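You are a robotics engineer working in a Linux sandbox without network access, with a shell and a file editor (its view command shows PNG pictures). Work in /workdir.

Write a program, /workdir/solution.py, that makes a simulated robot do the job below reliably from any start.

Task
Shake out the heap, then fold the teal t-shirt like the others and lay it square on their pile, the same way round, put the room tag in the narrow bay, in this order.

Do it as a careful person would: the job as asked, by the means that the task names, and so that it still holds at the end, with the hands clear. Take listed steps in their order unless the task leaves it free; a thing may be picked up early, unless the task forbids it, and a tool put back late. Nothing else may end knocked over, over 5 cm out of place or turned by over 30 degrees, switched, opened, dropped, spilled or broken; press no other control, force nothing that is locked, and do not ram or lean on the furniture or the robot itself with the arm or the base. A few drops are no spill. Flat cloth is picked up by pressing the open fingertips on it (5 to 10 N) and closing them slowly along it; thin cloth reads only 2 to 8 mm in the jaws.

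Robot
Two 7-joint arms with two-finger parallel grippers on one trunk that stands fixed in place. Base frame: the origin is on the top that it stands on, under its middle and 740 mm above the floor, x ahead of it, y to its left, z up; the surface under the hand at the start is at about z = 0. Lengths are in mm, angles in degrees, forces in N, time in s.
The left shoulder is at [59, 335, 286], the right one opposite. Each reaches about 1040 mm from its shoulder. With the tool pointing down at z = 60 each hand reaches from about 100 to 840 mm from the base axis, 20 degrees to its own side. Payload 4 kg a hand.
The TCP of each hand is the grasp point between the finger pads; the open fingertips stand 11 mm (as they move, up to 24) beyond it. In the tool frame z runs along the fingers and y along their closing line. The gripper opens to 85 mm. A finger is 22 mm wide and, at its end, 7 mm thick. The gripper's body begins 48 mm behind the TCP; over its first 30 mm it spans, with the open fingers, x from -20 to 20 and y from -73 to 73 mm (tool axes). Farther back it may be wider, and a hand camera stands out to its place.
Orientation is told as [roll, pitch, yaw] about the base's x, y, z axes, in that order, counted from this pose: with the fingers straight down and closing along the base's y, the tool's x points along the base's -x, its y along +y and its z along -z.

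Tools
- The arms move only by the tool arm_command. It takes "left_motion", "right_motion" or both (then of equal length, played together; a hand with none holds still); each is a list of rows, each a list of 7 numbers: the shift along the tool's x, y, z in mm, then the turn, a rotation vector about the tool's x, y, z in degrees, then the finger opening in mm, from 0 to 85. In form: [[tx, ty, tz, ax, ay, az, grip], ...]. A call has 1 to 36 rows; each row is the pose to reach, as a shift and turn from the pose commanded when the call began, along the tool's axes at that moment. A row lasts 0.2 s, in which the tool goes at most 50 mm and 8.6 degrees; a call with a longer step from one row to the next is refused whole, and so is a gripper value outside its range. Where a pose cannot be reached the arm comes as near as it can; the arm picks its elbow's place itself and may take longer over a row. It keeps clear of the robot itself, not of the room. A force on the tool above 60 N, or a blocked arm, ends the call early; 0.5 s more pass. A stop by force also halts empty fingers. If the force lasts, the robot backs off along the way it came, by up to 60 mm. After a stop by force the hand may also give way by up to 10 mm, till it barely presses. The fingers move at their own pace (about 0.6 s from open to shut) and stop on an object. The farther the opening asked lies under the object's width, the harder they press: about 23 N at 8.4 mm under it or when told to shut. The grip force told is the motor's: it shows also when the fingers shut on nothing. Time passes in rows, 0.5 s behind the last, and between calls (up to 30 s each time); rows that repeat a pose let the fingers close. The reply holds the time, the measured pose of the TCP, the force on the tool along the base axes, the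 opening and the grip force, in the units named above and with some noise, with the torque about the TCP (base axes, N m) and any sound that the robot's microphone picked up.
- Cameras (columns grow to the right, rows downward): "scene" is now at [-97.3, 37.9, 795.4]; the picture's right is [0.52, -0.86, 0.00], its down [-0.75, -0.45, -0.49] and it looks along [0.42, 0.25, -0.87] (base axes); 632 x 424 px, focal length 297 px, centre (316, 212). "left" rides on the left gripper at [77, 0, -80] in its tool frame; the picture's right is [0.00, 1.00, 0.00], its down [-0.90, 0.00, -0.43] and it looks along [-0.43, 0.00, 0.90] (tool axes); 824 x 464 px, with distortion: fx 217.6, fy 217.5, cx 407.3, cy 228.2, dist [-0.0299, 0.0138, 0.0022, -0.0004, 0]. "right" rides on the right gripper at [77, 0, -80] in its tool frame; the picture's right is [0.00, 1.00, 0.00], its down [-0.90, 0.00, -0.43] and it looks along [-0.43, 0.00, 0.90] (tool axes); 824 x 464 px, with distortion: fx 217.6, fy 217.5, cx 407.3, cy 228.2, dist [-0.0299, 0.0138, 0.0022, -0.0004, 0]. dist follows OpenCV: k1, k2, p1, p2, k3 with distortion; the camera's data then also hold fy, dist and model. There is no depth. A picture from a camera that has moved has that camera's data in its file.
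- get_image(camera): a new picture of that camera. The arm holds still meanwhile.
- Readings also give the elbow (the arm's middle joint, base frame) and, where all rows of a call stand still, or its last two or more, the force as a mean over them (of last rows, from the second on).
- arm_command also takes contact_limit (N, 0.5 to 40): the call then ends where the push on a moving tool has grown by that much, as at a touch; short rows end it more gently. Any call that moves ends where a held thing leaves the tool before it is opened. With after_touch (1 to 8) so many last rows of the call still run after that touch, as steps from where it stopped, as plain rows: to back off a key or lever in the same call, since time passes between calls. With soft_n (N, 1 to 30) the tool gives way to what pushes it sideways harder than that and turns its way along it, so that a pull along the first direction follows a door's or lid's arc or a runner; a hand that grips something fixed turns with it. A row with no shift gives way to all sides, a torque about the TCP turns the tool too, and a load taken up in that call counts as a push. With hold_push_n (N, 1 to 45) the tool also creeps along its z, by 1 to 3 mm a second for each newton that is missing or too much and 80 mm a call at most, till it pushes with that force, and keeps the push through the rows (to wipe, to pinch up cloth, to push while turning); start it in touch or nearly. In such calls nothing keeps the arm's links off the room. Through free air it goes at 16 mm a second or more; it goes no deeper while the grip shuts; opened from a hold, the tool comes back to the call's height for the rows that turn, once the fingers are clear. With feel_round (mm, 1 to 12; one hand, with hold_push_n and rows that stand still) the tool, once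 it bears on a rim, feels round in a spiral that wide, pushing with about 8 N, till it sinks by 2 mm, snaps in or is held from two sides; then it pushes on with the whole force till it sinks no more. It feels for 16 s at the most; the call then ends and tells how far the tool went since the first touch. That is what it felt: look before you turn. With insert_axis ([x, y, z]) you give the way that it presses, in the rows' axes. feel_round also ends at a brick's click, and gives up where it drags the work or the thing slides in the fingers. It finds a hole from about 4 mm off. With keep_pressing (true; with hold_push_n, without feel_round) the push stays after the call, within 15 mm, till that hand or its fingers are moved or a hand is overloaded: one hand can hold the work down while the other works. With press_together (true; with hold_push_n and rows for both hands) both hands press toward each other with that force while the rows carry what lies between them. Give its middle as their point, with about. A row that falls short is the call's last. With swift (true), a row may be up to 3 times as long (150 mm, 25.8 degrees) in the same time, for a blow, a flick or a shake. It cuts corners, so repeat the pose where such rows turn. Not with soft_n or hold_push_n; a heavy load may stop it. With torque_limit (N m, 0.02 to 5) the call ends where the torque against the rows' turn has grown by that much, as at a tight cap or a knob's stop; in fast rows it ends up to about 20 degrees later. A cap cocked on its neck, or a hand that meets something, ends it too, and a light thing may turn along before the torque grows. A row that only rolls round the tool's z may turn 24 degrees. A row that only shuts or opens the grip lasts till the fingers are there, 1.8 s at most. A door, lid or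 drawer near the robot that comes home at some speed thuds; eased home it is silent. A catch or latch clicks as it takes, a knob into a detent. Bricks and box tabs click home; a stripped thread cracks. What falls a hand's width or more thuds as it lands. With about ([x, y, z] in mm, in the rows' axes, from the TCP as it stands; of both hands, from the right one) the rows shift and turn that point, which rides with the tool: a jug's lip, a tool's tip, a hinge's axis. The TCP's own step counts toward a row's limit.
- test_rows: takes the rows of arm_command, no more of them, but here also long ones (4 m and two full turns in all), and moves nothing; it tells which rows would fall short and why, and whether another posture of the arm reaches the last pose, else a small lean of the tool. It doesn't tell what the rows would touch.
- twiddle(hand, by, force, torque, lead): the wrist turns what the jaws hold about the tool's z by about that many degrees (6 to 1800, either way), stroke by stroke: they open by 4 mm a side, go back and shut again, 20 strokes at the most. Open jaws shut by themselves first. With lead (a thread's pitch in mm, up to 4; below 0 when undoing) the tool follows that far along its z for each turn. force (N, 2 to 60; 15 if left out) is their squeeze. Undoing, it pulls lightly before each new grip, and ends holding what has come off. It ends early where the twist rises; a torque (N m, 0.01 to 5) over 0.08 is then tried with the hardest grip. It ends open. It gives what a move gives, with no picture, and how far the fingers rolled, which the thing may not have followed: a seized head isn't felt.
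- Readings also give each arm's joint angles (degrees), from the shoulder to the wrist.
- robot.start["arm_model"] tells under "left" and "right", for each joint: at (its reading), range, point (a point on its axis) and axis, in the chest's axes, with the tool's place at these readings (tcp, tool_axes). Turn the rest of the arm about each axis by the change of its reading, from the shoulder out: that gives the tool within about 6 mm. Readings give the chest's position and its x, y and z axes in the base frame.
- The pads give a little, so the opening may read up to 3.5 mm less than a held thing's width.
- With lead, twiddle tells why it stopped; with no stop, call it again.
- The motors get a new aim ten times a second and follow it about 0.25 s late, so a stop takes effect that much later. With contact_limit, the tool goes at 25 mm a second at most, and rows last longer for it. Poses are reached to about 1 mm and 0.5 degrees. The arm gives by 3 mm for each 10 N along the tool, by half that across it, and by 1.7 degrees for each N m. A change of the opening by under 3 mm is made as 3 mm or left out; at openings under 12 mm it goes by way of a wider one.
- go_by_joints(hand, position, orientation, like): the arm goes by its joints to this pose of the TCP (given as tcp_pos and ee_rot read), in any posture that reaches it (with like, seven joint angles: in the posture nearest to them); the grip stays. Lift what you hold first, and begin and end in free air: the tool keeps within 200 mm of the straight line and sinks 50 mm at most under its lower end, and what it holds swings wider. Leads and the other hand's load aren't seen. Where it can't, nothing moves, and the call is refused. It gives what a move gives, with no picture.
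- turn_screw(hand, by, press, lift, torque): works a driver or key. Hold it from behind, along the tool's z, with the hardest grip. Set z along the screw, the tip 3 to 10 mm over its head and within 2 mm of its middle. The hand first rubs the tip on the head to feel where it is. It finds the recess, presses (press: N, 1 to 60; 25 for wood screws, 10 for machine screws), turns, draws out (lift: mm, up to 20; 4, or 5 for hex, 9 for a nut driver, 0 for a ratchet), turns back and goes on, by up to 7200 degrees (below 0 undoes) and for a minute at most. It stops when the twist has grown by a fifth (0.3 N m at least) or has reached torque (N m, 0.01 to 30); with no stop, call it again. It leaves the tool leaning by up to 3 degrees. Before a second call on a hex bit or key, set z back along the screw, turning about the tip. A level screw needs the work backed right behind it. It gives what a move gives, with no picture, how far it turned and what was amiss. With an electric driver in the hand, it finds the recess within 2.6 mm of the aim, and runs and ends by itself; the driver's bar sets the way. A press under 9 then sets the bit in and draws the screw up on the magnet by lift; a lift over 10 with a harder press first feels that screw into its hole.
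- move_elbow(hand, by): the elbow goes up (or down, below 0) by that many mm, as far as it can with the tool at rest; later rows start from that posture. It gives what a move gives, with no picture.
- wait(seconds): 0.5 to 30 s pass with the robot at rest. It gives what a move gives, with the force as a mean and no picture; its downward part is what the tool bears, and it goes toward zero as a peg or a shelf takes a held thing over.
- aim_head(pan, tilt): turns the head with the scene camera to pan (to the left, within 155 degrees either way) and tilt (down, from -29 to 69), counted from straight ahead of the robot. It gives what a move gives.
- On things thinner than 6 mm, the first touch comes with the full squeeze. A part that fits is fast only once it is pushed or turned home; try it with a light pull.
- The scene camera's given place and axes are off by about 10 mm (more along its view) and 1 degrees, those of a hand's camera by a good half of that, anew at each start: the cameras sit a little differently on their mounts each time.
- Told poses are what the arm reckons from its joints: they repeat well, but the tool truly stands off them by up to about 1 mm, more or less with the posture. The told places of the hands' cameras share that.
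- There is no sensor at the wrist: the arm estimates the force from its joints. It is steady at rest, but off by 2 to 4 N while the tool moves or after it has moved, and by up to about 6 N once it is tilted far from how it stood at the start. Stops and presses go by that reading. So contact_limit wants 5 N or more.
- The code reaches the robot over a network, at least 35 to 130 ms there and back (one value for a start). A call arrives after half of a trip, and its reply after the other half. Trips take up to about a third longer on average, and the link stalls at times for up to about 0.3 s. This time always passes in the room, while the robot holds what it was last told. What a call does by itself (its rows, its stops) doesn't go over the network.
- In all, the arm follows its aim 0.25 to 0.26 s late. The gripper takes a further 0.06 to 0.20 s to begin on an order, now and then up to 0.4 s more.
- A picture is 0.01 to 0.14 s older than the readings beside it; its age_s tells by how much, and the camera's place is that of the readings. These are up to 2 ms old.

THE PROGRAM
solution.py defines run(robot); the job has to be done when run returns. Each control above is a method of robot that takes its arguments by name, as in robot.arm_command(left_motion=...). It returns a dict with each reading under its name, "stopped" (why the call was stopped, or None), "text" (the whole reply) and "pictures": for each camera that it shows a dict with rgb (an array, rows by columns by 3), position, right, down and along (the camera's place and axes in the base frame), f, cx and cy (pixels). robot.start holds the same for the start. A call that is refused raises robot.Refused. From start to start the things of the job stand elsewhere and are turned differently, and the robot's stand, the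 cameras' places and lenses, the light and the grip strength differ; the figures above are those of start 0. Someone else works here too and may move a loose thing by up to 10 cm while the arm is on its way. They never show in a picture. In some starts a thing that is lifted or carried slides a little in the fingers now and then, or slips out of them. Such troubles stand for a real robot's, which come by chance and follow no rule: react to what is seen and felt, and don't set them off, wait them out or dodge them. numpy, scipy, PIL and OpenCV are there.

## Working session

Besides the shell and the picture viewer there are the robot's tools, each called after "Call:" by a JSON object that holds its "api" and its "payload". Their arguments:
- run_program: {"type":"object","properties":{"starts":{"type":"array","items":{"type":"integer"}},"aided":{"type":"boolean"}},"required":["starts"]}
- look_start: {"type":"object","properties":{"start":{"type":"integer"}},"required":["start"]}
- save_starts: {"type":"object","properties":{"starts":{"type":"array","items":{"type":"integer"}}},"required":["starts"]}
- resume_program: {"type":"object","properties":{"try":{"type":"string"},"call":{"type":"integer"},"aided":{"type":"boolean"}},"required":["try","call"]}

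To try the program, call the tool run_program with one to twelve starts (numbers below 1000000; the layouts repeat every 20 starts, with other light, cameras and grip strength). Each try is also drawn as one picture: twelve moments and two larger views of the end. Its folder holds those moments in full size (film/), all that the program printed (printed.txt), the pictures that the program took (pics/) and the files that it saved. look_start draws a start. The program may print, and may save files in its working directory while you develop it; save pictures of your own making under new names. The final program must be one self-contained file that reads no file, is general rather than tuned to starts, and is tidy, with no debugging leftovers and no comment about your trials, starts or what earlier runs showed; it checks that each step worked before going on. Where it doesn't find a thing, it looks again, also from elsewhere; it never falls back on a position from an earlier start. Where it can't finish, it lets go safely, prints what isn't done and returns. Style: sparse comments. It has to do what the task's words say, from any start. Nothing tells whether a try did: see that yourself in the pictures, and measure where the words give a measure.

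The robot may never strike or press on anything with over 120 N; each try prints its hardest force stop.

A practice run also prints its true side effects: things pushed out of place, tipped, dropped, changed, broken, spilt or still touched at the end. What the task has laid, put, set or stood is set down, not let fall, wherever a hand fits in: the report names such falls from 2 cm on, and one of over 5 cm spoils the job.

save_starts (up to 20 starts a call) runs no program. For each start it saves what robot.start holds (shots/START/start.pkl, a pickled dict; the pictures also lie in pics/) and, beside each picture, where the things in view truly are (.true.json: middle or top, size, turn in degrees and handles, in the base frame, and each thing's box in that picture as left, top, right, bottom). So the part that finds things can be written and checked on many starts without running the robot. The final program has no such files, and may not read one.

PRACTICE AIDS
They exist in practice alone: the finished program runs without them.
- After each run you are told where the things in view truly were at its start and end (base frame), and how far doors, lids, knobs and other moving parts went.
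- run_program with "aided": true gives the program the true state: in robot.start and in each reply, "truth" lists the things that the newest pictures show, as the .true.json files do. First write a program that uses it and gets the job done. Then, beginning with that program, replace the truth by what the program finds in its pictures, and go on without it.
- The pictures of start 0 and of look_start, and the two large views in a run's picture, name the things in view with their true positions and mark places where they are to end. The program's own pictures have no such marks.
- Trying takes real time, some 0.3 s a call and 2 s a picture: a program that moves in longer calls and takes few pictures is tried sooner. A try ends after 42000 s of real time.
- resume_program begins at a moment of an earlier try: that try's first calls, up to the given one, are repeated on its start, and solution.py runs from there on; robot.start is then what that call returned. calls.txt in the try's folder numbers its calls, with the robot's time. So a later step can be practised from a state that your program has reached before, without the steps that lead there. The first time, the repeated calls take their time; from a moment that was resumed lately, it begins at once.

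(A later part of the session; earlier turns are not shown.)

```bash
cd /workdir && wc -l src/*.py && cat src/job.py
```

```text
   12 src/debug.py
  645 src/job.py
  260 src/motion.py
  255 src/things.py
  205 src/vision.py
 1377 total


# One finger stays at xy; the other comes from that way, leaning by the scoop.
Pinch = namedtuple("Pinch", "xy way opening scoop", defaults=(38.0, 0.0))

LOOK_ROUND = (((450, 330, 305, -90), (380, -80, 275, -70)),
              ((400, 200, 235, -180), (380, -100, 305, -160)),
              ((430, 200, 305, -270), (380, -120, 255, -250)))
SIDES = {"left": 1, "right": -1}
CORNER = 74.0
ACROSS = 105.0  # the easiest heading from the right hand to the left one
PATIENCE = 1400.0
EDGES = {"hem": (400, (-15, -10)), "shoulders": (380, (0, -30)), "side": (330, (0, -35))}  # hang, place
DESCENT = ((0, 500), (0.12, 430), (0.5, 175), (0.82, 50), (1, 31))
FOLD_ARC = ((0.03, 0.12), (0.13, 0.24), (0.29, 0.33), (0.49, 0.36), (0.68, 0.34), (0.85, 0.26), (0.96, 0.14), (1, 0))


def shaken(pose):
    return [pose + dz * UP for dz in (0, -70, -70, 0, 0, -70, -70, 0, 0)]


def along_edge(outline, i, inward, opening):
    """A pinch that closes along the outline, just inside a tip."""
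    return Pinch(outline[i] + 13 * inward - opening / 2 * left_of(inward), left_of(inward), opening)


def corner_pinches(box, outline, depth, opening, scoop):
    """Two pinches across the far end of a folded shirt, near its corners."""
    x, y = box.local(outline)
    ends = {h: y[abs(x - side * CORNER) < 8].max(initial=0) for h, side in SIDES.items()}
    return {h: Pinch(box.at(side * CORNER, ends[h] - depth), box.ahead, opening, scoop) for h, side in SIDES.items()}


def by_hand(stops):
    return {h: [stop[h] for stop in stops] for h in HANDS}


def walk_from(outline, i, way, far):
    """The indices along the outline from i on, till it is that far away."""
    walk = (i + way * np.arange(len(outline) // 2)) % len(outline)
    return walk[:np.argmax(np.r_[distance(outline[walk], outline[i]) > far, True]) + 1]


def in_reach_of_both(outline, holds):
    """Whether each hand can take its place without the arms crossing."""
    line = outline[holds["left"]] - outline[holds["right"]]
    return np.linalg.norm(line) > 205 and abs(wrap(heading(line) - ACROSS)) < 90


def holds_near(outline, places):
    """The outline's points next to two places, shared out between the hands."""
    ends = [distance(outline, place).argmin() for place in places]
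    holds = dict(zip(HANDS, sorted(ends, key=lambda i: -outline[i] @ direction(ACROSS))))
    return holds if in_reach_of_both(outline, holds) else None


def shoulder_holds(outline, neck, way):
    """The left hand's place lies that way along the outline from the collar."""
    collar = distance(outline, neck.origin).argmin()
    holds = {h: walk_from(outline, collar, side * way, 128)[-1] for h, side in SIDES.items()}
    return holds if in_reach_of_both(outline, holds) else None


class Job:
    def __init__(self, robot):
        self.robot, self.arms, self.eyes = robot, Arms(robot), Eyes(robot)
        self.table = self.work = self.pile = self.heap = self.tag = None
        self.trunk = self.tray_edge = None
        self.shaken, self.back_up = False, None
        self.lays, self.missed, self.tried = [], [], []

    # Looking

    def look_from(self, xy, height, camera_side=None, hand="left"):
        """A view down on a place."""
        arms = self.arms
        side = heading(xy - SHOULDER[hand][:2]) if camera_side is None else camera_side
        stand = xy - 25 * direction(side)
        if hand == "left":
            stand -= max(200 - distance(stand, SHOULDER["right"][:2]), 0) * direction(side)
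        yaw = arms.easy_yaws({hand: side + 180}, [({hand: stand}, 0)], 360)[hand]
        with contextlib.suppress(Setback):
            arms.reach({hand: [self.risen(hand), arms.aim(hand, stand, height, yaw)]})
        return self.eyes.view(hand)

    def risen(self, hand, z=135.0):
        now = self.arms.pose[hand]
        return self.arms.aim(hand, z=max(now[2], z), lean=now[LEAN])

    def park(self, hand):
        """Swing an arm out of the way."""
        place = SHOULDER[hand][:2] + (np.array([420, 0]) if hand == "left" else np.array([270, -230]))
        yaw = self.arms.easy_yaws({hand: 0}, [({hand: place}, 0)], 30)[hand]
        self.arms.reach({hand: [self.risen(hand, 180), self.arms.aim(hand, place, 290, yaw)]})

    def seek(self, name, find, views=(), last_seen=None):
        """What find makes of the views at hand, else of new ones by the left hand and the head."""
        def new_views():
            if last_seen is not None:
                yield self.look_from(last_seen, 270)
            yield self.eyes.view("scene")
            for hand in HANDS:
                self.park(hand)
            for pan, tilt in ((30, 60), (-30, 65), (60, 50), (10, 45)):
                self.arms.take(self.robot.aim_head(pan=pan, tilt=tilt))
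                yield self.eyes.view("scene")
            for place in ((560, 560), (620, 280), (420, 80), (290, -130), (200, -260)):
                yield self.look_from(np.array(place, float), 280)

        for view in itertools.chain(views, new_views()):
            found = find(view)
            if found is not None:
                return found
        raise Setback(f"the {name} is nowhere to be seen")

    def look_round(self):
        views = [self.eyes.view(c, p) for c, p in self.robot.start["pictures"].items()]
        for stand in LOOK_ROUND:
            self.arms.go({h: [self.arms.aim(h, p[:2], p[2], p[3])] for h, p in zip(HANDS, stand)}, pace=100)
            views += [self.eyes.view(h) for h in HANDS]
        views = self.eyes.calibrate(views)
        head, hands = [v for v in views if v.camera == "scene"], [v for v in views if v.camera != "scene"]
        self.table = self.seek("table's edge", find_table, head + hands)
        self.pile = self.seek("pile", find_pile, hands + head)
        self.heap = middle_of(self.seek("teal shirt", find_shirt, hands + head))
        self.tag = next(filter(None, map(find_tag, head + hands)), None)
        self.choose_work_place()

    def choose_work_place(self):
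        """Between the mast, the table's edge and the tray; the neckline is to lie at the origin."""
        table = self.table
        self.trunk = table.local((0, 0))[0]
        x, y = table.local(Frame(self.pile.origin, self.pile.angle, 340, 226).corners())
        near = np.argsort(y)[:2]
        near = near[np.argsort(x[near])]
        self.tray_edge = np.interp([110, 330], x[near], y[near]).min()
        past_mast = np.sqrt(max(115 ** 2 - (333 - self.trunk) ** 2, 0))
        self.work = Frame(table.at(220, min(max(past_mast + 440, 500), self.tray_edge - 42)), table.angle)
        log("PLACE", "trunk", round(self.trunk), "tray", round(self.tray_edge), "top", table.local(self.work.origin)[1].round())  #DBG

    def survey(self, centre, z=4.0, height=345.0):
        """Both hands look down on the shirt."""
        arms, place = self.arms, Frame(centre, self.table.angle)
        spots = {"left": place.at(110, 45), "right": place.at(-110, 0)}
        yaws = arms.easy_yaws({h: place.angle + 180 for h in HANDS}, [(spots, 0)], 360)
        grips = {"left": 85, "right": 50}
        arms.reach({h: [self.risen(h), arms.aim(h, spots[h], height, yaws[h], grips[h])] for h in HANDS})
        views = [self.eyes.view(h) for h in HANDS]
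        outline = teal_outline(views, z)
        snap({4: "open", 7: "side", 12: "half"}[z], views[1].top(z)[0], lines=[] if outline is None else [outline])  #DBG
        if outline is None:
            self.shaken = False
            raise Miss("the shirt is not where it was laid")
        return outline, views

    def look_at_pile(self):
        self.pile = self.seek("pile", find_pile, last_seen=self.pile.origin)
        log("PILE", self.pile.origin.round(), round(self.pile.angle, 1), round(self.pile.length), round(self.pile.width))  #DBG

    # Handling cloth

    def pinch(self, pinches, later=(), surface=1.0, feel=False):
        """Press the open fingertips on the cloth and close them along it; later holds the stops to come."""
        arms = self.arms
        centres = {h: p.xy + p.way * p.opening / 2 for h, p in pinches.items()}
        yaws = arms.easy_yaws({h: heading(p.way) - 90 for h, p in pinches.items()}, [(centres, 0), *later])
        give = {h: left_of(p.way) for h, p in pinches.items()}
        poses = eased({h: arms.aim(h, centres[h], surface + 4, yaws[h], p.opening, -p.scoop * p.way)
                       for h, p in pinches.items()}, give)
        for pose in poses.values():
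            pose[2] += touch_height(pose)
        try:
            arms.reach({h: [p + 85 * UP] for h, p in poses.items()})
        except Setback as setback:
            self.missed += centres.values()
            raise Miss(setback) from None
        if feel:
            arms.go({h: [p - surface * UP] for h, p in poses.items()}, ease=False, contact_limit=7)
        elif not arms.go({h: [p + 15 * UP, p] for h, p in poses.items()}, ease=False):
            raise Setback("a hand does not get down to the cloth")
        for h, pose in poses.items():
            pose[2] = arms.pose[h][2]
        arms.play([{h: poses[h] - shut * p.opening * np.r_[p.way / 2, 0, 0, 1, 0, 0] for h, p in pinches.items()}
                   for shut in (0, 0, 0, 0.25, 0.5, 0.75, 1, 1.02)], hold_push_n=7)
        if min(map(arms.width, pinches)) < 2:
            self.missed += [centres[h] for h in pinches if arms.width(h) < 2]
            self.let_go({h: p.way for h, p in pinches.items()})
            raise Miss("the fingers caught too little cloth")
        self.missed = []

    def carry(self, paths, pace=48.0):
        arrived = self.arms.go(paths, pace)
        if not all(map(self.arms.holds, paths)):
            raise Setback("the load slipped out of the fingers")
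        if not arrived:
            self.arms.raise_elbows(paths)
            if not self.arms.go({h: p[-1:] for h, p in paths.items()}):
                raise Setback("an arm does not get to its place")

    def let_go(self, ways, opening=36.0):
        """Open so that one finger smooths the pinched edge down that way, and rise."""
        paths = {}
        for h, way in ways.items():
            shut = self.arms.pose[h].copy()
            free = shut + np.r_[way * opening / 2, 0, 0, opening - shut[GRIP], 0, 0]
            free[2] += max(touch_height(free) - touch_height(shut), 0)
            paths[h] = [(shut + free) / 2, free, free + UP, free + 20 * UP, free + 62 * UP]
        self.arms.go(paths)

    def put_down(self):
        """Lower what the hands hold onto the work place and leave them empty and raised."""
        arms = self.arms
        holding = [h for h in HANDS if arms.holds(h)]
        if holding and self.work is not None:
            high = {h: max(arms.pose[h][2], 120) for h in HANDS}
            spots = {h: self.work.at(110 * SIDES[h] if len(holding) == 2 else 0, -230) for h in holding}
            for h in set(HANDS) - set(holding):
                arms.go({h: [arms.aim(h, z=high[h] + 60, grip=50)]})
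                self.park(h)
            low = {h: arms.aim(h, spots[h] + 110 * self.work.ahead, 12 if arms.width(h) < 20 else 0) for h in holding}
            arms.go({h: [arms.aim(h, z=high[h]), arms.aim(h, spots[h], high[h]), low[h]] for h in holding})
        opened = {h: arms.aim(h, grip=max(arms.width(h) + 10, 50), lean=arms.pose[h][LEAN]) for h in HANDS}
        arms.go({h: [pose] * 3 for h, pose in opened.items()}, ease=False)
        arms.go({h: [self.risen(h, 180)] for h in HANDS})

    def lay(self, end, half, length, yaws):
        """Shake what hangs from both hands, then draw it onto the table so that the hands finish at the end."""
        def at(back, z, room=0.0):
            outward = end.at(half, -back) - SHOULDER["left"][:2]
            shift = max(room - np.linalg.norm(outward), 0) * unit(outward)
            return {h: self.arms.aim(h, end.at(side * half, -back) + shift, z, yaws[h]) for h, side in SIDES.items()}

        top, paths = at(length - 110, length + 66, room=290), {}
        for h in HANDS:
            first = self.risen(h, 195)
            first[:2] += 0.3 * (top[h][:2] - first[:2])
            paths[h] = [first] + shaken(top[h]) + [at(length + 45, length + z)[h] for z in (36, 6)]
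        self.carry(paths, pace=80)
        self.arms.raise_elbows()
        stops = [at(length - 15, length - 34), at(0.6 * length, 0.5 * length - 14), at(0.3 * length, 0.2 * length - 4),
                 at(45, 26), at(0, 9), at(0, 5)]
        self.carry(by_hand(stops))

    def turn_over(self, travel, rise):
        """Lead each pinch over an arc to the end of its travel."""
        def arc(start, step):
            far = np.linalg.norm(step)
            return [start + np.r_[step * ahead, far * up + rise * min(0.35 + 3 * ahead, 1), 0, 0, 0, 0]
                    for ahead, up in FOLD_ARC]

        self.carry({h: arc(self.arms.pose[h], step) for h, step in travel.items()})
        self.let_go({h: unit(step) for h, step in travel.items()})

    # Shaking out and spreading

    def shake_out(self, pick=None):
        """Hang the shirt by a tip, shake it, take its lowest tip too and lay it out between the two."""
        arms, table = self.arms, self.table
        self.park("right")
        view = self.look_from(self.heap + 50 * unit(self.heap - SHOULDER["left"][:2]), 270 if self.shaken else 235)
        outline = find_shirt(view)
        if outline is None:
            self.heap = middle_of(self.seek("teal shirt", find_shirt))
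            raise Miss("the shirt has been moved")
        if pick is None:
            middle = middle_of(outline)
            long = np.linalg.eigh(np.cov(outline.T))[1][:, 1]
            reach = (outline - middle) @ long * np.sign(long @ middle)
            pick = outline[reach > reach.max() - 25].mean(0)
        misses = sum(distance(outline, place) < 45 for place in self.missed)
        awkward = (misses > 1) | (table.local(outline)[0] < 35) | self.pile.covers(outline, 118, 130)
        i = (distance(outline, pick) + 999 * awkward).argmin()
        inward = inward_at(outline, i, 10)
        snap("heap", view.top(4)[0], [outline[i]], [outline])  #DBG
        high = table.at(self.trunk - 140, self.tray_edge - 150)
        tail = table.at(max(self.trunk - 290, 110), self.tray_edge - 385)
        head = table.at(self.trunk + 190, self.tray_edge - 35)
        aside = 225 + 0.6 * max(570 - self.tray_edge, 0)  # keeps the hem off the mast
        end = Frame(table.at(max(self.trunk - aside, 130), self.tray_edge - 75), table.angle)
        later = [({"left": tail}, 0), ({"left": end.at(205, -340)}, -45)]
        if self.pile.covers(middle_of(outline), 95, 115):
            self.pinch({"left": Pinch(middle_of(outline) - 20 * inward, inward)}, later, PILE_TOP, feel=True)
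        else:
            self.pinch({"left": along_edge(outline, i, inward, 50)}, later, 3)
        self.heap, self.back_up, self.lays, self.tried = self.work.at(0, -230), None, [], [outline[i]]
< truncated lines 293-398 >
...       sleeve = np.where((y > -200) & (y < -15), x - 0.25 * abs(y + 150), -999).argmax()
        hem = max(y[np.where(y < -320, x - 0.35 * y, -999).argmax()], 22 - shirt.length)
        stance = np.r_[0, shirt.angle + 180, 0, -20 * shirt.ahead]
        while hem < -340 and crowding({"right": np.r_[shirt.at(side * 150, hem), stance]}).any():
            hem += 8
        edges = {"left": (x[sleeve] - 5, y[sleeve] + 5), "right": (x[abs(y - hem) < 12].max(initial=0), hem)}
        if side < 0:  # both fingers have to stand on the table
            edges = {h: (min(x, self.table.local(shirt.at(0, y))[0] - 22), y) for h, (x, y) in edges.items()}
        return edges

    def fold_side(self, shirt, outline, side):
        """Fold a side with its sleeve onto the back, so that the pile's width is left."""
        crease, way = self.pile.width / 2 - 8, side * shirt.left
        for attempt in range(4):
            x, y = shirt.local(outline)
            x = side * x
            log("SIDE", side, [int(x[abs(y + a) < 12].max(initial=0)) for a in range(30, 450, 45)])  #DBG
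            if x.max() < crease + 27:
                return outline
            edges = {h: e for h, e in self.side_edges(shirt, x, y, side).items() if e[0] > crease + 20}
            if not edges or attempt == 3:
                break
            pinches = {h: Pinch(shirt.at(side * (x - 27), y), way, 38, 4 * attempt) for h, (x, y) in edges.items()}
            across = {h: max(2 * (x - 29 - crease) + 10 * (h == "right"), 30) for h, (x, y) in edges.items()}
            back = {"left": way + 0.1 * shirt.ahead, "right": way}  # the slant draws the shoulder in
            with contextlib.suppress(Miss):
                self.pinch(pinches)
                self.turn_over({h: -far * back[h] for h, far in across.items()}, 8)
            outline, _ = self.survey(shirt.at(0, -215), 7)
        raise Setback("a side does not stay folded")

    def fold_in_half(self, shirt, outline):
        """Bring the collar over onto the hem, so that the pile's length is left."""
        for attempt in range(5):
            strip = measure_folded(outline, shirt)
            log("STRIP", strip.origin.round(), round(strip.angle, 1), round(strip.length), round(strip.width))  #DBG
            if strip.length < 400 or abs(strip.width - self.pile.width + 6) > 28:
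                break
            pinches = corner_pinches(strip, outline, 32 + 8 * attempt, 42 + 8 * attempt, min(4 * attempt, 8))
            spots = {h: strip.local(p.xy) for h, p in pinches.items()}
            crease = strip.length / 2 - self.pile.length - 16
            try:
                self.pinch(pinches, [({h: strip.at(x, 2 * crease - y) for h, (x, y) in spots.items()}, 0)], 3)
            except Miss:
                outline, _ = self.survey(strip.origin, 7)
                continue
            self.turn_over({h: 2 * (crease - y) * strip.ahead for h, (x, y) in spots.items()}, 14)
            return Frame(strip.at(0, crease - self.pile.length / 2), strip.angle)
        raise Setback("the shirt does not fold in half")

    def measure_package(self, frame, outline, view, floor):
        """The folded shirt's box, headed towards its fold, if it will be like those on the pile."""
        package = measure_folded(outline, frame)
        growth, creases = (0, 450) if floor else (14, 850)  # drawing it onto the pile widens and smooths it
        x, y = package.local(outline)  #DBG
        full = area_of(outline) / package.length / package.width  #DBG
        log("PACKAGE", package.origin.round(), round(package.angle, 1), round(package.length), round(package.width), "x", x.min().round(), x.max().round(), "full %.2f" % full, "creased", creased_area(view, package, floor + 11))  #DBG
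        if max(abs(package.length - self.pile.length - 10), abs(package.width + growth - self.pile.width - 7)) > 25:
            raise Setback("the folded shirt is not of the pile's size")
        if creased_area(view, package, floor + 11) > creases:
            raise Setback("the folded shirt is not smooth")
        return package

    def drape(self, package, outline, floor, attempt):
        """Take the package by its fold, and draw it onto the pile from the collar's end."""
        arms, depth, bite = self.arms, 30, 20
        goal = Frame(self.pile.origin, self.pile.angle + 180)
        turn = wrap(goal.angle - package.angle)
        pinches = corner_pinches(package, outline, depth, depth + 14, 10 + 4 * attempt)
        spots = {h: np.array(package.local(p.xy + (depth - bite) * p.way)) for h, p in pinches.items()}
        hang = package.length / 2 + np.mean([y for x, y in spots.values()])
        later = [({h: goal.at(x, y - back) for h, (x, y) in spots.items()}, turn) for back in (0, hang)]
        self.pinch(pinches, later, floor + 5)
        held = {h: arms.pose[h].copy() for h in HANDS}

        def turned(places, z, angle):
            spin = Rotation.from_euler("z", angle, degrees=True).as_matrix()[:2, :2]
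            return {h: arms.aim(h, places[h], z, held[h][YAW] + angle, lean=spin @ held[h][LEAN]) for h in HANDS}

        def over_pile(back, z):
            places = {h: goal.at(x, y - back) for h, (x, y) in spots.items()}
            return turned(places, z, wrap(goal.angle - package.angle))

        def on_the_way(part, z, share):
            start, end = (np.mean([p[:2] for p in poses.values()], 0) for poses in (held, over_pile(hang + 25, z)))
            frame = Frame(start + part * (end - start), package.angle + share * turn)
            outward = frame.at(CORNER, 0) - SHOULDER["left"][:2]
            frame.origin += max(205 + 0.65 * z - np.linalg.norm(outward), 0) * unit(unit(outward) + package.ahead)
            return turned({h: frame.at(side * CORNER, 0) for h, side in SIDES.items()}, z, share * turn)

        high = PILE_TOP + hang + 30
        stops = [on_the_way(part, floor + z, 0) for part, z in ((0, 30), (0.075, 0.55 * hang), (0.15, hang + 25))]
        stops += [on_the_way(0.5, high, 0.4), on_the_way(0.8, high, 0.8), over_pile(hang + 25, high)]
        self.carry(by_hand(stops), pace=45)
        arms.raise_elbows()
        self.pile = follow_pile(self.eyes.view("left"), self.pile)
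        goal = Frame(self.pile.origin, self.pile.angle + 180)
        stops = [over_pile(hang + 20, PILE_TOP + hang + 8)]
        stops += [over_pile((hang + 15) * (1 - t), PILE_TOP + 12 + (hang - 12) * (1 - t ** 1.2))
                  for t in (0.15, 0.35, 0.55, 0.75, 0.9, 1, 1)]
        self.carry(by_hand(stops), pace=35)
        self.let_go({h: goal.ahead for h in HANDS}, depth + 10)
        arms.go({h: [self.risen(h, 200)] for h in HANDS})

    def stack(self, frame):
        """Lay the folded shirt on the pile, and again if its edges are not over the pile's."""
        floor = 0.0
        for attempt in range(3):
            if not floor:
                outline, views = self.survey(frame.origin, 12, 260)
                package = self.measure_package(frame, outline, views[0], floor)
                self.park("right")
                self.look_at_pile()
            try:
                self.drape(package, outline, floor, attempt)
                floor = PILE_TOP
            except Miss:
                if not floor:
                    continue
            pile = self.pile
            self.heap = pile.origin
            self.park("right")
            views = [self.look_from(pile.origin, 280)]
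            outline = teal_outline(views, PILE_TOP + 10)
            if outline is None:
                break
            snap("final", views[0].top(PILE_TOP + 10)[0], lines=[outline, pile.corners()])  #DBG
            package = self.measure_package(Frame(pile.origin, pile.angle + 180), outline, views[0], floor)
            x, y = pile.local(outline)
            beyond = np.array([x.max(), -x.min(), y.max(), -y.min()]) - np.repeat([pile.width, pile.length], 2) / 2 - 4
            log("FINAL", "beyond (left right collar fold)", beyond.round(), "box", np.round(pile.local(package.origin)), round(wrap(package.angle - pile.angle, 180), 1))  #DBG
            if VAR.pop("spoil", "") == "pile": break  #DBG
            if abs(beyond).max() < (23 if attempt else 20):
                return
        raise Setback("the shirt does not lie square on the pile")

    def do_shirt(self):
        shirt, outline = self.spread()
        for side in (-1, 1):
            outline = self.fold_side(shirt, outline, side)
        if VAR.get("spoil") == "strip": VAR.pop("spoil"); raise Setback("spoilt")  #DBG
        self.stack(self.fold_in_half(shirt, outline))

    # The tag

    def feel_down(self, pose, last):
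        """Lower the left hand, gently over the last stretch; tells whether it got there."""
        if self.arms.pose["left"][2] > pose[2] + last + 8:
            self.arms.go({"left": [pose + last * UP]}, ease=False)
        for limit in (7, 10):
            self.arms.go({"left": [pose]}, ease=False, contact_limit=limit)
            if self.arms.pose["left"][2] < pose[2] + 7:
                return True
        return False

    def take_tag(self, tag, yaw, lean, by_ends, floor=0.0):
        """Grip the tag by its ends or sides, after a last look from above; tells the grip's height."""
        arms, width = self.arms, 74 if by_ends else 31
        offset = np.zeros(2) if by_ends else -0.75 * lean
        for _ in range(4):
            yaw += wrap(tag.angle - 90 * by_ends - yaw, 180)
            arms.reach({"left": [arms.aim("left", tag.origin + offset, 115, yaw, min(width + 25, 85), lean)]})
            seen = find_tag(self.eyes.view("left"), tag.origin, 150, floor + TAG_HEIGHT)
            log("TAG", seen and (seen.origin.round(1), round(seen.angle), round(seen.length), round(seen.width)))  #DBG
            if seen is None:
                raise Miss("the tag is not where it was")
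            shift, turn = seen.origin - tag.origin, wrap(seen.angle - tag.angle, 180)
            self.tag = tag = seen
            if np.linalg.norm(shift) > 30:
                raise Miss("the tag has been moved")
            if np.linalg.norm(shift) < 8 and abs(turn) < 6:
                break
        else:
            raise Miss("the tag does not lie still")
        pose = arms.aim("left", tag.origin + offset, 0, yaw + turn, width, lean)
        pose[2], pose[GRIP] = floor + 4 + touch_height(pose), arms.pose["left"][GRIP]
        if not self.feel_down(pose, 80 if self.pile.covers(tag.origin, 150, 140) else 28):
            raise Miss("a finger came down on something")
        pose[GRIP] = width - 12
        arms.go({"left": [pose] * 3}, ease=False)
        if abs(arms.width("left") - width) > 7:
            raise Miss("the fingers missed the tag")
        return pose[2] - floor

    def set_down(self, pose):
        """Lower the tag till it stands, and let go."""
        arms = self.arms
        self.carry({"left": [pose + 22 * UP]})
        if not self.feel_down(pose - 2 * UP, 24):
            raise Setback("the tag does not go down to the bottom")
        free = arms.aim("left", grip=min(arms.width("left") + 20, 85), lean=arms.pose["left"][LEAN])
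        arms.go({"left": [free] * 3 + [free + 90 * UP]}, ease=False)

    def look_at_bay(self):
        """The narrow bay, at whichever end of the pile it is."""
        ends = [Frame(self.pile.at(0, -end * PILE_TO_BAY), self.pile.angle + 90 - 90 * end) for end in (1, -1)]
        return self.seek("narrow bay", lambda view: find_bay(view, *ends), last_seen=self.pile.at(0, -130))

    def do_tag(self):
        arms = self.arms
        self.park("right")
        bay = self.look_at_bay()
        tag = self.seek("room tag", find_tag, [self.eyes.view("scene")], self.tag and self.tag.origin)
        self.tag = tag = self.tag if self.tag and distance(tag.origin, self.tag.origin) < 60 else tag
        if distance(tag.origin, SHOULDER["right"][:2]) < 135:  # too near the other arm's foot for wide open jaws
            lean = -20 * tag.ahead * np.sign(tag.ahead @ (tag.origin - SHOULDER["right"][:2]))
            self.take_tag(tag, arms.easy_yaws({"left": tag.angle}, [({"left": tag.origin}, 0)])["left"], lean, False)
            held = arms.pose["left"].copy()
            shift = np.r_[self.work.at(0, -330) - held[:2], 0, 0, 0, 0, 0]
            self.carry({"left": [held + 25 * UP, held + shift + 25 * UP]})
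            self.set_down(held + shift)
            self.tag = tag = Frame(self.tag.origin + shift[:2], self.tag.angle)
        near_end = -np.sign(bay.left @ bay.origin)
        before, spot = bay.at(210 * near_end, 0), bay.at(25 * near_end, 0)
        tilt = easy_lean("left", np.r_[spot, 10], bay.ahead) @ bay.ahead
        yaw = arms.easy_yaws({"left": bay.angle}, [({"left": spot}, 0)], 360)["left"]
        first = yaw + wrap(tag.angle - 90 - yaw, 180)
        arms.reach({"left": [self.risen("left"), arms.aim("left", tag.origin, 170, first)]})
        z = self.take_tag(tag, first, tilt * direction(first), True, BAY_FLOOR * bay.covers(tag.origin, 110, 30))
        lean = tilt * bay.ahead
        high = z + (110 if self.pile.covers(np.linspace(arms.xy("left"), before), 170, 160).any() else 36)
        self.carry({"left": [self.risen("left", high), arms.aim("left", before, high, yaw, lean=lean)]})
        arms.raise_elbows(["left"])
        self.carry({"left": [arms.aim("left", xy, z + 36, yaw, lean=lean) for xy in (before, spot)]}, pace=35)
        self.set_down(arms.aim("left", spot, z + BAY_FLOOR, yaw, lean=lean))
        arms.go({"left": [self.risen("left", 150)]})
        view = self.eyes.view("left")
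        bay, self.tag = find_bay(view, bay) or self.look_at_bay(), find_tag(view, spot, 100, BAY_FLOOR + TAG_HEIGHT)
        log("TAG IN BAY", self.tag and (np.round(bay.local(self.tag.origin)), round(wrap(self.tag.angle - bay.angle - 90, 180))))  #DBG
        if self.tag is None or not bay.covers(self.tag.corners(), 112, 32).all():
            raise Setback("the tag does not lie in the narrow bay")

    def see_through(self, step, tries, what):
        """Try a step till it has worked, letting go safely after each setback."""
        for _ in range(tries):
            try:
                step()
                return True
            except (Setback, self.robot.Refused) as setback:
                log("SETBACK", setback)  #DBG
                why = setback
            with contextlib.suppress(Setback, self.robot.Refused):
                self.put_down()
        print(f"Not done: {what}, as {why}.")
        return False


def run(robot):
    job = Job(robot)
    VAR.update(VARIANTS.get(tuple(int(round(x)) for x in robot.start["left_tcp_pos"][:2]), {})); log("VARIANT", VAR)  #DBG
    job.shaken = robot.start["t"] > 1  #DBG
    if job.see_through(job.look_round, 2, "the whole job"):
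        job.see_through(job.do_shirt, 6, "folding the shirt and laying it on the pile")
        job.see_through(job.do_tag, 8, "putting the tag in the narrow bay")
        job.see_through(lambda: job.park("left"), 2, "drawing the hand back")
```

```bash
cd /workdir && cat src/motion.py src/debug.py && cat build.py
```

```text
"""Shake out the teal t-shirt, fold it, lay it on the pile and put the room tag in the narrow bay."""
import contextlib
import itertools
from collections import namedtuple

import cv2
import numpy as np
from scipy.optimize import least_squares
from scipy.spatial.transform import Rotation

HANDS = ("left", "right")
SHOULDER = {"left": np.array([60.0, 330.0, 286.0]), "right": np.array([60.0, -330.0, 286.0])}
UPPER_ARM, FOREARM, WRIST_TO_TCP, TCP_TO_TIP = 421.0, 314.0, 310.0, 24.0
STEEPEST = 78.0  # an upright upper arm lets the shoulder flip
TOOL_DOWN = np.diag([-1.0, 1.0, -1.0])
YAW, GRIP, LEAN = 3, 4, slice(5, 7)  # a pose: x, y, z of the shut fingertips, yaw, opening, lean (2)
UP = np.array([0.0, 0, 1, 0, 0, 0, 0])

# Balls (x, y, z, radius) that stand for a hand, from its fingertips, and for the mast and the arms' feet.
HAND_BALLS = np.array([[0, 0, -24, 15], [0, 42, -84, 28], [0, -42, -84, 28], [75, 0, -114, 32],
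                       [0, 0, -154, 48], [0, 0, -244, 48], [0, 0, -334, 50]], float)
TRUNK_BALLS = np.array([[0, 0, z, 20] for z in range(40, 800, 40)] + [[0, 0, 0, 55], [48, 0, 100, 36]]
                       + [[60, y, z, 50] for y in (330, -330) for z in range(0, 450, 40)], float)

PILE_TOP, RIM_TOP, BAY_FLOOR, TAG_HEIGHT = 48.0, 18.0, 6.0, 17.0
PILE_TO_BAY = 153.0
NECKLINE = np.array([[0, 18, 27, 36, 45, 54, 63, 72],  # along the outline, sideways, up
                     [0, 18, 27, 35, 43, 51, 59, 65],
                     [0, 1, 3, 5, 9, 13, 9, 3]], float)
HALF_SHIRT = np.array([(0, 0), (27, 2), (52, 13), (66, 2), (160, -42), (248, -95), (197, -182), (163, -171),
                       (160, -420), (0, -421)], float)


class Setback(Exception):
    """A step that did not work."""


class Miss(Setback):
    """A grip that caught nothing, and left things as they were."""


def heading(v):
    return float(np.degrees(np.arctan2(v[1], v[0])))


def direction(angle):
    return np.array([np.cos(np.radians(angle)), np.sin(np.radians(angle))])


def wrap(angle, period=360.0):
    return (angle + period / 2) % period - period / 2


def unit(v):
    return np.asarray(v, float) / max(np.linalg.norm(v), 1e-9)


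def left_of(v):
    return np.array([-v[1], v[0]])


def distance(a, b):
    return np.linalg.norm(np.asarray(a, float) - b, axis=-1)


def fingers_of(lean):
    tilt = np.radians(np.hypot(*lean))
    return np.r_[np.sin(tilt) * unit(lean), -np.cos(tilt)]


def tool_axes(yaw, lean):
    tilt = Rotation.from_rotvec([lean[1], -lean[0], 0.0], degrees=True)
    return (tilt * Rotation.from_euler("z", yaw, degrees=True)).as_matrix() @ TOOL_DOWN


def touch_height(pose):
    """The height of a pose over a surface that its lowest finger touches."""
    across, closing, along = tool_axes(pose[YAW], pose[LEAN])[2]
    half = max(pose[GRIP], 0) / 2
    drawn_back = 56.9 - np.sqrt(57.15 ** 2 - (half - 5.2) ** 2)
    return 11 * abs(across) + (half + 4) * abs(closing) + drawn_back * along


def posture(hand, xyz, lean):
    """Shoulder to wrist, the upper arm's slope and the wrist's bend, with the elbow up."""
    fingers = fingers_of(lean)
    wrist = np.asarray(xyz, float) - (WRIST_TO_TCP + TCP_TO_TIP) * fingers - SHOULDER[hand]
    span = np.linalg.norm(wrist)
    inner = np.arccos(np.clip((FOREARM ** 2 + span ** 2 - UPPER_ARM ** 2) / (2 * FOREARM * span), -1, 1))
    slope = np.arcsin(wrist[2] / span) - inner
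    forearm = np.r_[np.cos(slope) * unit(wrist[:2]), np.sin(slope)]
    bend = np.degrees(np.arccos(np.clip(forearm @ fingers, -1, 1)))
    upper = np.degrees(np.arcsin(wrist[2] / span) + np.arcsin(np.sin(inner) * FOREARM / UPPER_ARM))
    return span, upper, bend


def strain(hand, xyz, lean):
    """By how much a pose lies outside the arm's easy range; 0 inside it."""
    span, upper, bend = posture(hand, xyz, lean)
    return max(span - 718, 275 - span, 4 * (bend - 106), 4 * (upper - STEEPEST), 0.0)


def easy_lean(hand, xyz, along=None):
    """The least lean, in or out along one line, that brings a place within reach."""
    line = unit(np.asarray(xyz[:2]) - SHOULDER[hand][:2]) if along is None else along
    tilts = sorted(range(-40, 71, 2) if along is None else range(-30, 31, 2), key=abs)
    return line * min(tilts, key=lambda t: strain(hand, xyz, line * t))


def wrist_twist(hand, xy, yaw):
    return yaw + 180 - heading(np.asarray(xy[:2]) - SHOULDER[hand][:2])


def gap_between(a, b):
    return (distance(a[:, None, :3], b[:, :3]) - a[:, 3:] - b[:, 3]).min()


def crowding(poses):
    """By how much each hand comes too near the trunk, and the two hands each other."""
    balls = [np.c_[p[:3] + HAND_BALLS[:, :3] @ tool_axes(p[YAW], p[LEAN]).T, HAND_BALLS[:, 3]] for p in poses.values()]
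    gaps = [gap_between(b, TRUNK_BALLS) - 16 for b in balls]
    gaps += [gap_between(a, b) - 20 for a, b in itertools.combinations(balls, 2)]
    return np.maximum(-np.array(gaps), 0)


def eased(poses, give=None, last=None):
    """The poses, leaning so that they are in reach and clear; give holds the cheap way to lean for each hand."""
    def leaning(x):
        return {h: np.r_[p[:LEAN.start], p[LEAN] + d] for (h, p), d in zip(poses.items(), x.reshape(-1, 2))}

    def trouble(x):
        trial = leaning(x)
        return np.r_[2.5 * crowding(trial), [strain(h, p[:3], p[LEAN]) for h, p in trial.items()]]

    def cost(x):
        stiff = [0.6 * d @ left_of(give[h]) for h, d in zip(poses, x.reshape(-1, 2))] if give else []
        return np.r_[trouble(x), 0.12 * x, stiff]

    still = np.zeros(2 * len(poses))
    if trouble(still).max() < 4:
        return poses
    middle = np.mean([p[:2] for p in poses.values()], 0)
    apart = np.ravel([unit(middle - p[:2]) for p in poses.values()]) * (3 + 0.3 * crowding(poses)[-1])
    if last is not None:
        apart = 0.2 * apart + np.ravel([last[h][LEAN] - p[LEAN] for h, p in poses.items()])
    return leaning(least_squares(cost, apart + 0.1, x_scale=10.0, ftol=1e-3).x)


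def eased_in_turn(stops):
    return list(itertools.accumulate(stops, lambda last, poses: eased(poses, last=last)))


def rows_through(stops, pace, turn):
    """The stops (hand -> pose), with as many between them as keep each step within the pace and the turn."""
    rows = stops[:1]
    for a, b in zip(stops, stops[1:]):
        parts = 1
        for step in (b[h] - a[h] for h in a):
            tilt = np.hypot(*step[LEAN])
            parts = max(parts, (np.linalg.norm(step[:3]) + 0.45 * tilt) / pace,
                        np.hypot(abs(step[YAW]) + 0.35 * tilt, tilt) / turn)
        parts = int(np.ceil(parts - 1e-6))
        rows += [{h: a[h] + (b[h] - a[h]) * k / parts for h in a} for k in range(1, parts + 1)]
    return rows


class Arms:
    def __init__(self, robot):
        self.robot = robot
        self.reading = robot.start
        self.pose = {h: np.r_[0, 0, 0, self.reading[h + "_ee_rot"][2], self.width(h), 0, 0] for h in HANDS}
        self.take(robot.start)

    def take(self, reply):
        self.reading = reply
        for h in HANDS:
            axes = self.axes(h)
            lean = unit(axes[:2, 2]) * np.degrees(np.arccos(np.clip(-axes[2, 2], -1, 1)))
            roll = tool_axes(0, lean).T @ axes
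            self.pose[h][:3] = reply[h + "_tcp_pos"] + TCP_TO_TIP * axes[:, 2]
            self.pose[h][YAW] += wrap(-heading(roll[:2, 0]) - self.pose[h][YAW])
            self.pose[h][LEAN] = lean

    def axes(self, hand):
        return Rotation.from_euler("xyz", self.reading[hand + "_ee_rot"], degrees=True).as_matrix() @ TOOL_DOWN

    def width(self, hand):
        return float(self.reading[hand + "_width"])

    def holds(self, hand):
        return self.pose[hand][GRIP] < self.width(hand) - 1.2 and self.width(hand) > 1.2

    def xy(self, hand):
        return self.pose[hand][:2].copy()

    def aim(self, hand, xy=None, z=None, yaw=None, grip=None, lean=None):
        """A pose; what is left out stays as it is, but the lean is chosen for reach."""
        now = self.pose[hand]
        xyz = np.r_[now[:2] if xy is None else xy, now[2] if z is None else z]
        return np.r_[xyz, now[YAW] if yaw is None else yaw, now[GRIP] if grip is None else grip,
                     easy_lean(hand, xyz) if lean is None else lean]

    def easy_yaws(self, yaws, stops, period=180):
        """Of the yaws that close along the same lines, those that suit all stops (places, turn since the first)."""
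        def cost(choice):
            total = 0.1 * sum(abs(y - self.pose[h][YAW]) for h, y in choice.items())
            for places, turn in stops:
                total += sum(5 * max(abs(wrist_twist(h, places[h], y + turn)) - 135, 0) for h, y in choice.items())
                total += 2 * crowding({h: np.r_[places[h], 5, y + turn, 0, 0, 0] for h, y in choice.items()}).sum()
            return total

        options = [[wrap(y, period) + period * k for k in range(-3, 2)] for y in yaws.values()]
        return min((dict(zip(yaws, choice)) for choice in itertools.product(*options)), key=cost)

    def raise_elbows(self, hands=HANDS):
        for h in hands:
            upper = posture(h, self.pose[h][:3], self.pose[h][LEAN])[1]
            sag = SHOULDER[h][2] + UPPER_ARM * np.sin(np.radians(upper)) - self.reading[h + "_elbow"][2]
            if sag > 22:
                self.take(self.robot.move_elbow(hand=h, by=float(sag)))
                log("ELBOW", h, round(sag), self.reading["t"], self.reading[h + "_joint angles"])  #DBG

    def go(self, paths, pace=48.0, ease=True, **options):
        """Lead the hands together through their poses, at most pace mm a row; tells whether they arrived."""
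        count = max(map(len, paths.values()))
        stops = [{h: p[min(i, len(p) - 1)] for h, p in paths.items()} for i in range(count)]
        now, turn = [{h: self.pose[h] for h in paths}], 8.0
        if pace > 49:
            turn, options["swift"] = 20.0, True
        if ease:
            stops = eased_in_turn(rows_through(eased_in_turn(now + stops), 0.95 * pace, 0.95 * turn))[1:]
        rows = rows_through(now + stops, pace, turn)[1:]
        return all(self.play(rows[first:first + 36], **options) for first in range(0, len(rows), 36))

    def play(self, rows, **options):
        call = {}
        for h in rows[0]:
            axes, tcp = self.axes(h), np.array(self.reading[h + "_tcp_pos"], float)
            call[h + "_motion"] = [
                np.r_[axes.T @ (p[:3] - TCP_TO_TIP * fingers_of(p[LEAN]) - tcp),
                      Rotation.from_matrix(axes.T @ tool_axes(p[YAW], p[LEAN])).as_rotvec(degrees=True),
                      np.clip(p[GRIP], 0, 85)].tolist() for p in (row[h] for row in rows)]
        reply = self.robot.arm_command(**call, **options)
        reached = min(rows[::-1], key=lambda row: sum(distance(p[:3], reply[h + "_tcp_pos"]) for h, p in row.items()))
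        for h in rows[0]:
            self.pose[h][YAW], self.pose[h][GRIP] = reached[h][YAW], rows[-1][h][GRIP]
        self.take(reply)
        miss = max(distance(self.pose[h][:3], p[:3]) for h, p in rows[-1].items())
        log("MOVE", len(rows), options or "", "t=%.1f" % reply["t"], "miss %.0f" % miss, *["%s %s w %.1f F %s" % (h[0], np.round(self.pose[h][[0, 1, 2, 3, 5, 6]]).astype(int).tolist(), self.width(h), str(reply[h + "_contact_force"]) + " q" + str(np.round(reply[h + "_joint angles"]).astype(int).tolist()).replace(" ", "")) for h in rows[0]], ("\nTEXT " + str(reply["stopped"]) + " | " + " | ".join(l for l in reply["text"].split("\n") if not l.startswith(("left_", "right_", "chest", "head")))) if reply["stopped"] or miss > 15 else "")  #DBG
        return not reply["stopped"] and miss < 20

    def reach(self, paths, pace=100.0):
        """Go through free air, with a second try from raised elbows."""
        for _ in range(2):
            arrived = self.go(paths, pace)
            self.raise_elbows(paths)
            if arrived:
                return
            paths = {h: p[-1:] for h, p in paths.items()}
        raise Setback("an arm does not get to its place")
import os, time, pickle  #DBG
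_T0 = time.time()  #DBG
def log(*a):  #DBG
    if os.environ.get("MOCK"): return print(*a)  #DBG
    with open("log.txt", "a") as f: print("[%d]" % (time.time() - _T0), *a, file=f)  #DBG
_N = [0]  #DBG
def snap(name, im, marks=(), lines=()):  #DBG
    im = np.ascontiguousarray(im[:, :, ::-1])  #DBG
    for l in lines: cv2.polylines(im, [np.round(to_cells(l)).astype(np.int32)], True, (0, 0, 255), 1)  #DBG
    for m in marks: cv2.circle(im, tuple(np.round(to_cells(m)).astype(int).tolist()), 2, (0, 255, 255), -1)  #DBG
    _N[0] += 1  #DBG
    cv2.imwrite(os.environ.get("MOCK", ".") + "/s%02d_%s.jpg" % (_N[0], name), im)  #DBG
"""build.py [--final] 'start:{...}' ... -> solution.py"""
import sys,pickle,re
VAR={}
V={}
for a in sys.argv[1:]:
    if a.startswith('--'): continue
    n,d=a.split(':',1);k=tuple(int(round(x)) for x in pickle.load(open(f'shots/{n}/start.pkl','rb'))['left_tcp_pos'][:2]);V[k]=eval('dict('+d+')')
s=''.join(open(f'src/{p}.py').read()+(f'VAR, VARIANTS = {VAR}, {V}  #DBG\n' if p=='debug' else '') for p in('motion','debug','vision','things','job'))
if '--final' in sys.argv: s=''.join(l for l in s.splitlines(True) if '#DBG' not in l)
open('solution.py','w').write(s)
```

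```bash
cd /workdir && sed -n 290,402p src/job.py
```

```text
        self.carry({"left": descent[1:]}, pace=60)
        self.shaken = True
        for behind in (400, 240):
            view = self.look_from(head + behind * unit(tail - head), 250, heading(head - tail), "right")
            outline = find_shirt(view)
            if outline is not None:
                break
        else:
            raise Setback("the shirt's far tip is out of sight")
        i = distance(outline, arms.xy("left")).argmax()
        if distance(outline[i], arms.xy("left")) < 240:
            raise Setback("the shirt does not unfold")
        inward = unit(arms.xy("left") - outline[i])
        turn = wrap(table.angle + 90 - heading(inward))
        snap("strip", view.top(4)[0], [outline[i]], [outline])  #DBG
        later = [({"right": end.at(-205, y)}, turn) for y in (0, -340)]
        self.pinch({"right": along_edge(outline, i, inward, 40)}, later, 2)
        yaws = {"left": arms.pose["left"][YAW] - 45, "right": arms.pose["right"][YAW] + turn}
        self.lay(end, 0.485 * distance(arms.xy("left"), arms.xy("right")), 300, yaws)
        self.tried += map(arms.xy, HANDS)
        self.let_go({h: np.zeros(2) for h in HANDS}, 50)

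    def lay_by(self, edge, outline, holds):
        """Pinch an edge at two places, shake the shirt and lay it flat with that edge ahead."""
        length, place = EDGES[edge]
        end = Frame(self.work.at(*place), self.work.angle)
        line = unit(outline[holds["left"]] - outline[holds["right"]])
        turn = wrap(end.angle + 90 - heading(line))
        turns_over = sum(left_of(line) @ inward_at(outline, i) for i in holds.values()) < 0
        outward = left_of(line) * (1 if turns_over else -1)
        half = distance(outline[holds["left"]], outline[holds["right"]]) / 2
        on_table = outline + np.outer(np.maximum(18 - self.table.local(outline)[0], 0), self.table.left)
        self.pinch({h: Pinch(on_table[i] - 27 * outward, outward, 36) for h, i in holds.items()},
                   [({h: end.at(half * side, y) for h, side in SIDES.items()}, turn) for y in (0, -420)])
        half = distance(self.arms.xy("left"), self.arms.xy("right")) / 2
        self.lay(end, half, length, {h: self.arms.pose[h][YAW] + turn for h in HANDS})
        self.let_go({h: end.ahead for h in HANDS})
        self.lays.append(edge)
        if self.back_up is not None:
            self.back_up = self.back_up != turns_over
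        log("LAID", edge, "back up", self.back_up)  #DBG

    def tell_face(self, neck, views, clear):
        """Which face is up, by the collar's front seam; a crumpled collar may hide it, so then what is known stays."""
        seams = [seam for seam in (front_seam(view, neck) for view in views) if seam is not None]
        if not seams:
            self.park("right")
            seams = [front_seam(self.look_from(neck.at(0, -30), 220), neck) or 0]
        log("SEAM", np.round(seams, 2), clear, self.back_up)  #DBG
        if self.back_up is None or max(seams) > 1.2 or clear and max(seams) < 0.75:
            self.back_up = max(seams) < 0.92

    def open_further(self, outline, shirt, matched, neck):
        """One step towards a shirt that lies open: by its hem, else by its shoulders or a side, else by a tip."""
        collar = neck or matched > 700 and collar_gap(outline, shirt) < 50 and shirt
        hem = (matched > 490 and hem_gap(outline, shirt) < (25 if collar else 45)
               and holds_near(outline, shirt.at(np.array([132, -132]), -420)))
        nearly_done = self.back_up and shirt.ahead @ self.work.ahead > 0.5
        if hem and self.lays[-1:] != ["hem"] and (neck is None or nearly_done):
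            return self.lay_by("hem", outline, hem)
        way = 1 if self.back_up else -1  # the left hand is to take the wearer's left side
        shoulders = collar and shoulder_holds(outline, collar, way)
        if shoulders:
            return self.lay_by("shoulders", outline, shoulders)
        on_table = outline[self.table.local(outline)[0] > 22]
        side = holds_near(on_table, shirt.at(way * np.array([160, 215]), np.array([-395, -140])))
        if collar and hem and side and self.back_up is not None and self.lays[-1:] != ["side"]:
            return self.lay_by("side", on_table, side)
        shoulders = collar and shoulder_holds(outline, collar, -way)
        if shoulders:
            return self.lay_by("shoulders", outline, shoulders)
        self.shake_out(sharpest_tip(outline, self.tried))

    def spread(self):
        """Get the shirt to lie open on its front, with its collar away from the robot."""
        self.back_up, self.lays = None, []
        while self.arms.reading["t"] < PATIENCE:
            with contextlib.suppress(Miss):
                if not self.shaken:
                    self.shake_out()
                outline, views = self.survey(self.work.at(0, -215))
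                self.heap = middle_of(outline)
                if len(self.missed) > 2 or len(self.lays) > 9:
                    self.shake_out(sharpest_tip(outline, self.tried))
                    continue
                shirt, matched = fit_shirt(outline)
                neck = find_neck(outline, shirt, matched)
                if neck is not None:
                    self.tell_face(neck, views, neck is not shirt)
                flat = measure_open(outline, neck, self.work.angle) if neck and self.back_up else None
                if flat is not None and distance(flat.origin, self.work.origin) < 60:
                    shoulders = min(shoulder_gap(outline, shirt), shoulder_gap(outline, neck))
                    if "hem" in self.lays and hem_gap(outline, shirt) < 25 and shoulders < 14 or len(self.lays) > 5:
                        return flat, outline
                self.open_further(outline, shirt, matched, neck)
        raise Setback("the shirt does not come to lie open")

    # Folding

    def side_edges(self, shirt, x, y, side):
        """Where the sleeve and the hem's corner can be taken on one side, as x outwards and y."""
        sleeve = np.where((y > -200) & (y < -15), x - 0.25 * abs(y + 150), -999).argmax()
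        hem = max(y[np.where(y < -320, x - 0.35 * y, -999).argmax()], 22 - shirt.length)
        stance = np.r_[0, shirt.angle + 180, 0, -20 * shirt.ahead]
        while hem < -340 and crowding({"right": np.r_[shirt.at(side * 150, hem), stance]}).any():
            hem += 8
        edges = {"left": (x[sleeve] - 5, y[sleeve] + 5), "right": (x[abs(y - hem) < 12].max(initial=0), hem)}
        if side < 0:  # both fingers have to stand on the table
            edges = {h: (min(x, self.table.local(shirt.at(0, y))[0] - 22), y) for h, (x, y) in edges.items()}
        return edges

    def fold_side(self, shirt, outline, side):
        """Fold a side with its sleeve onto the back, so that the pile's width is left."""
```

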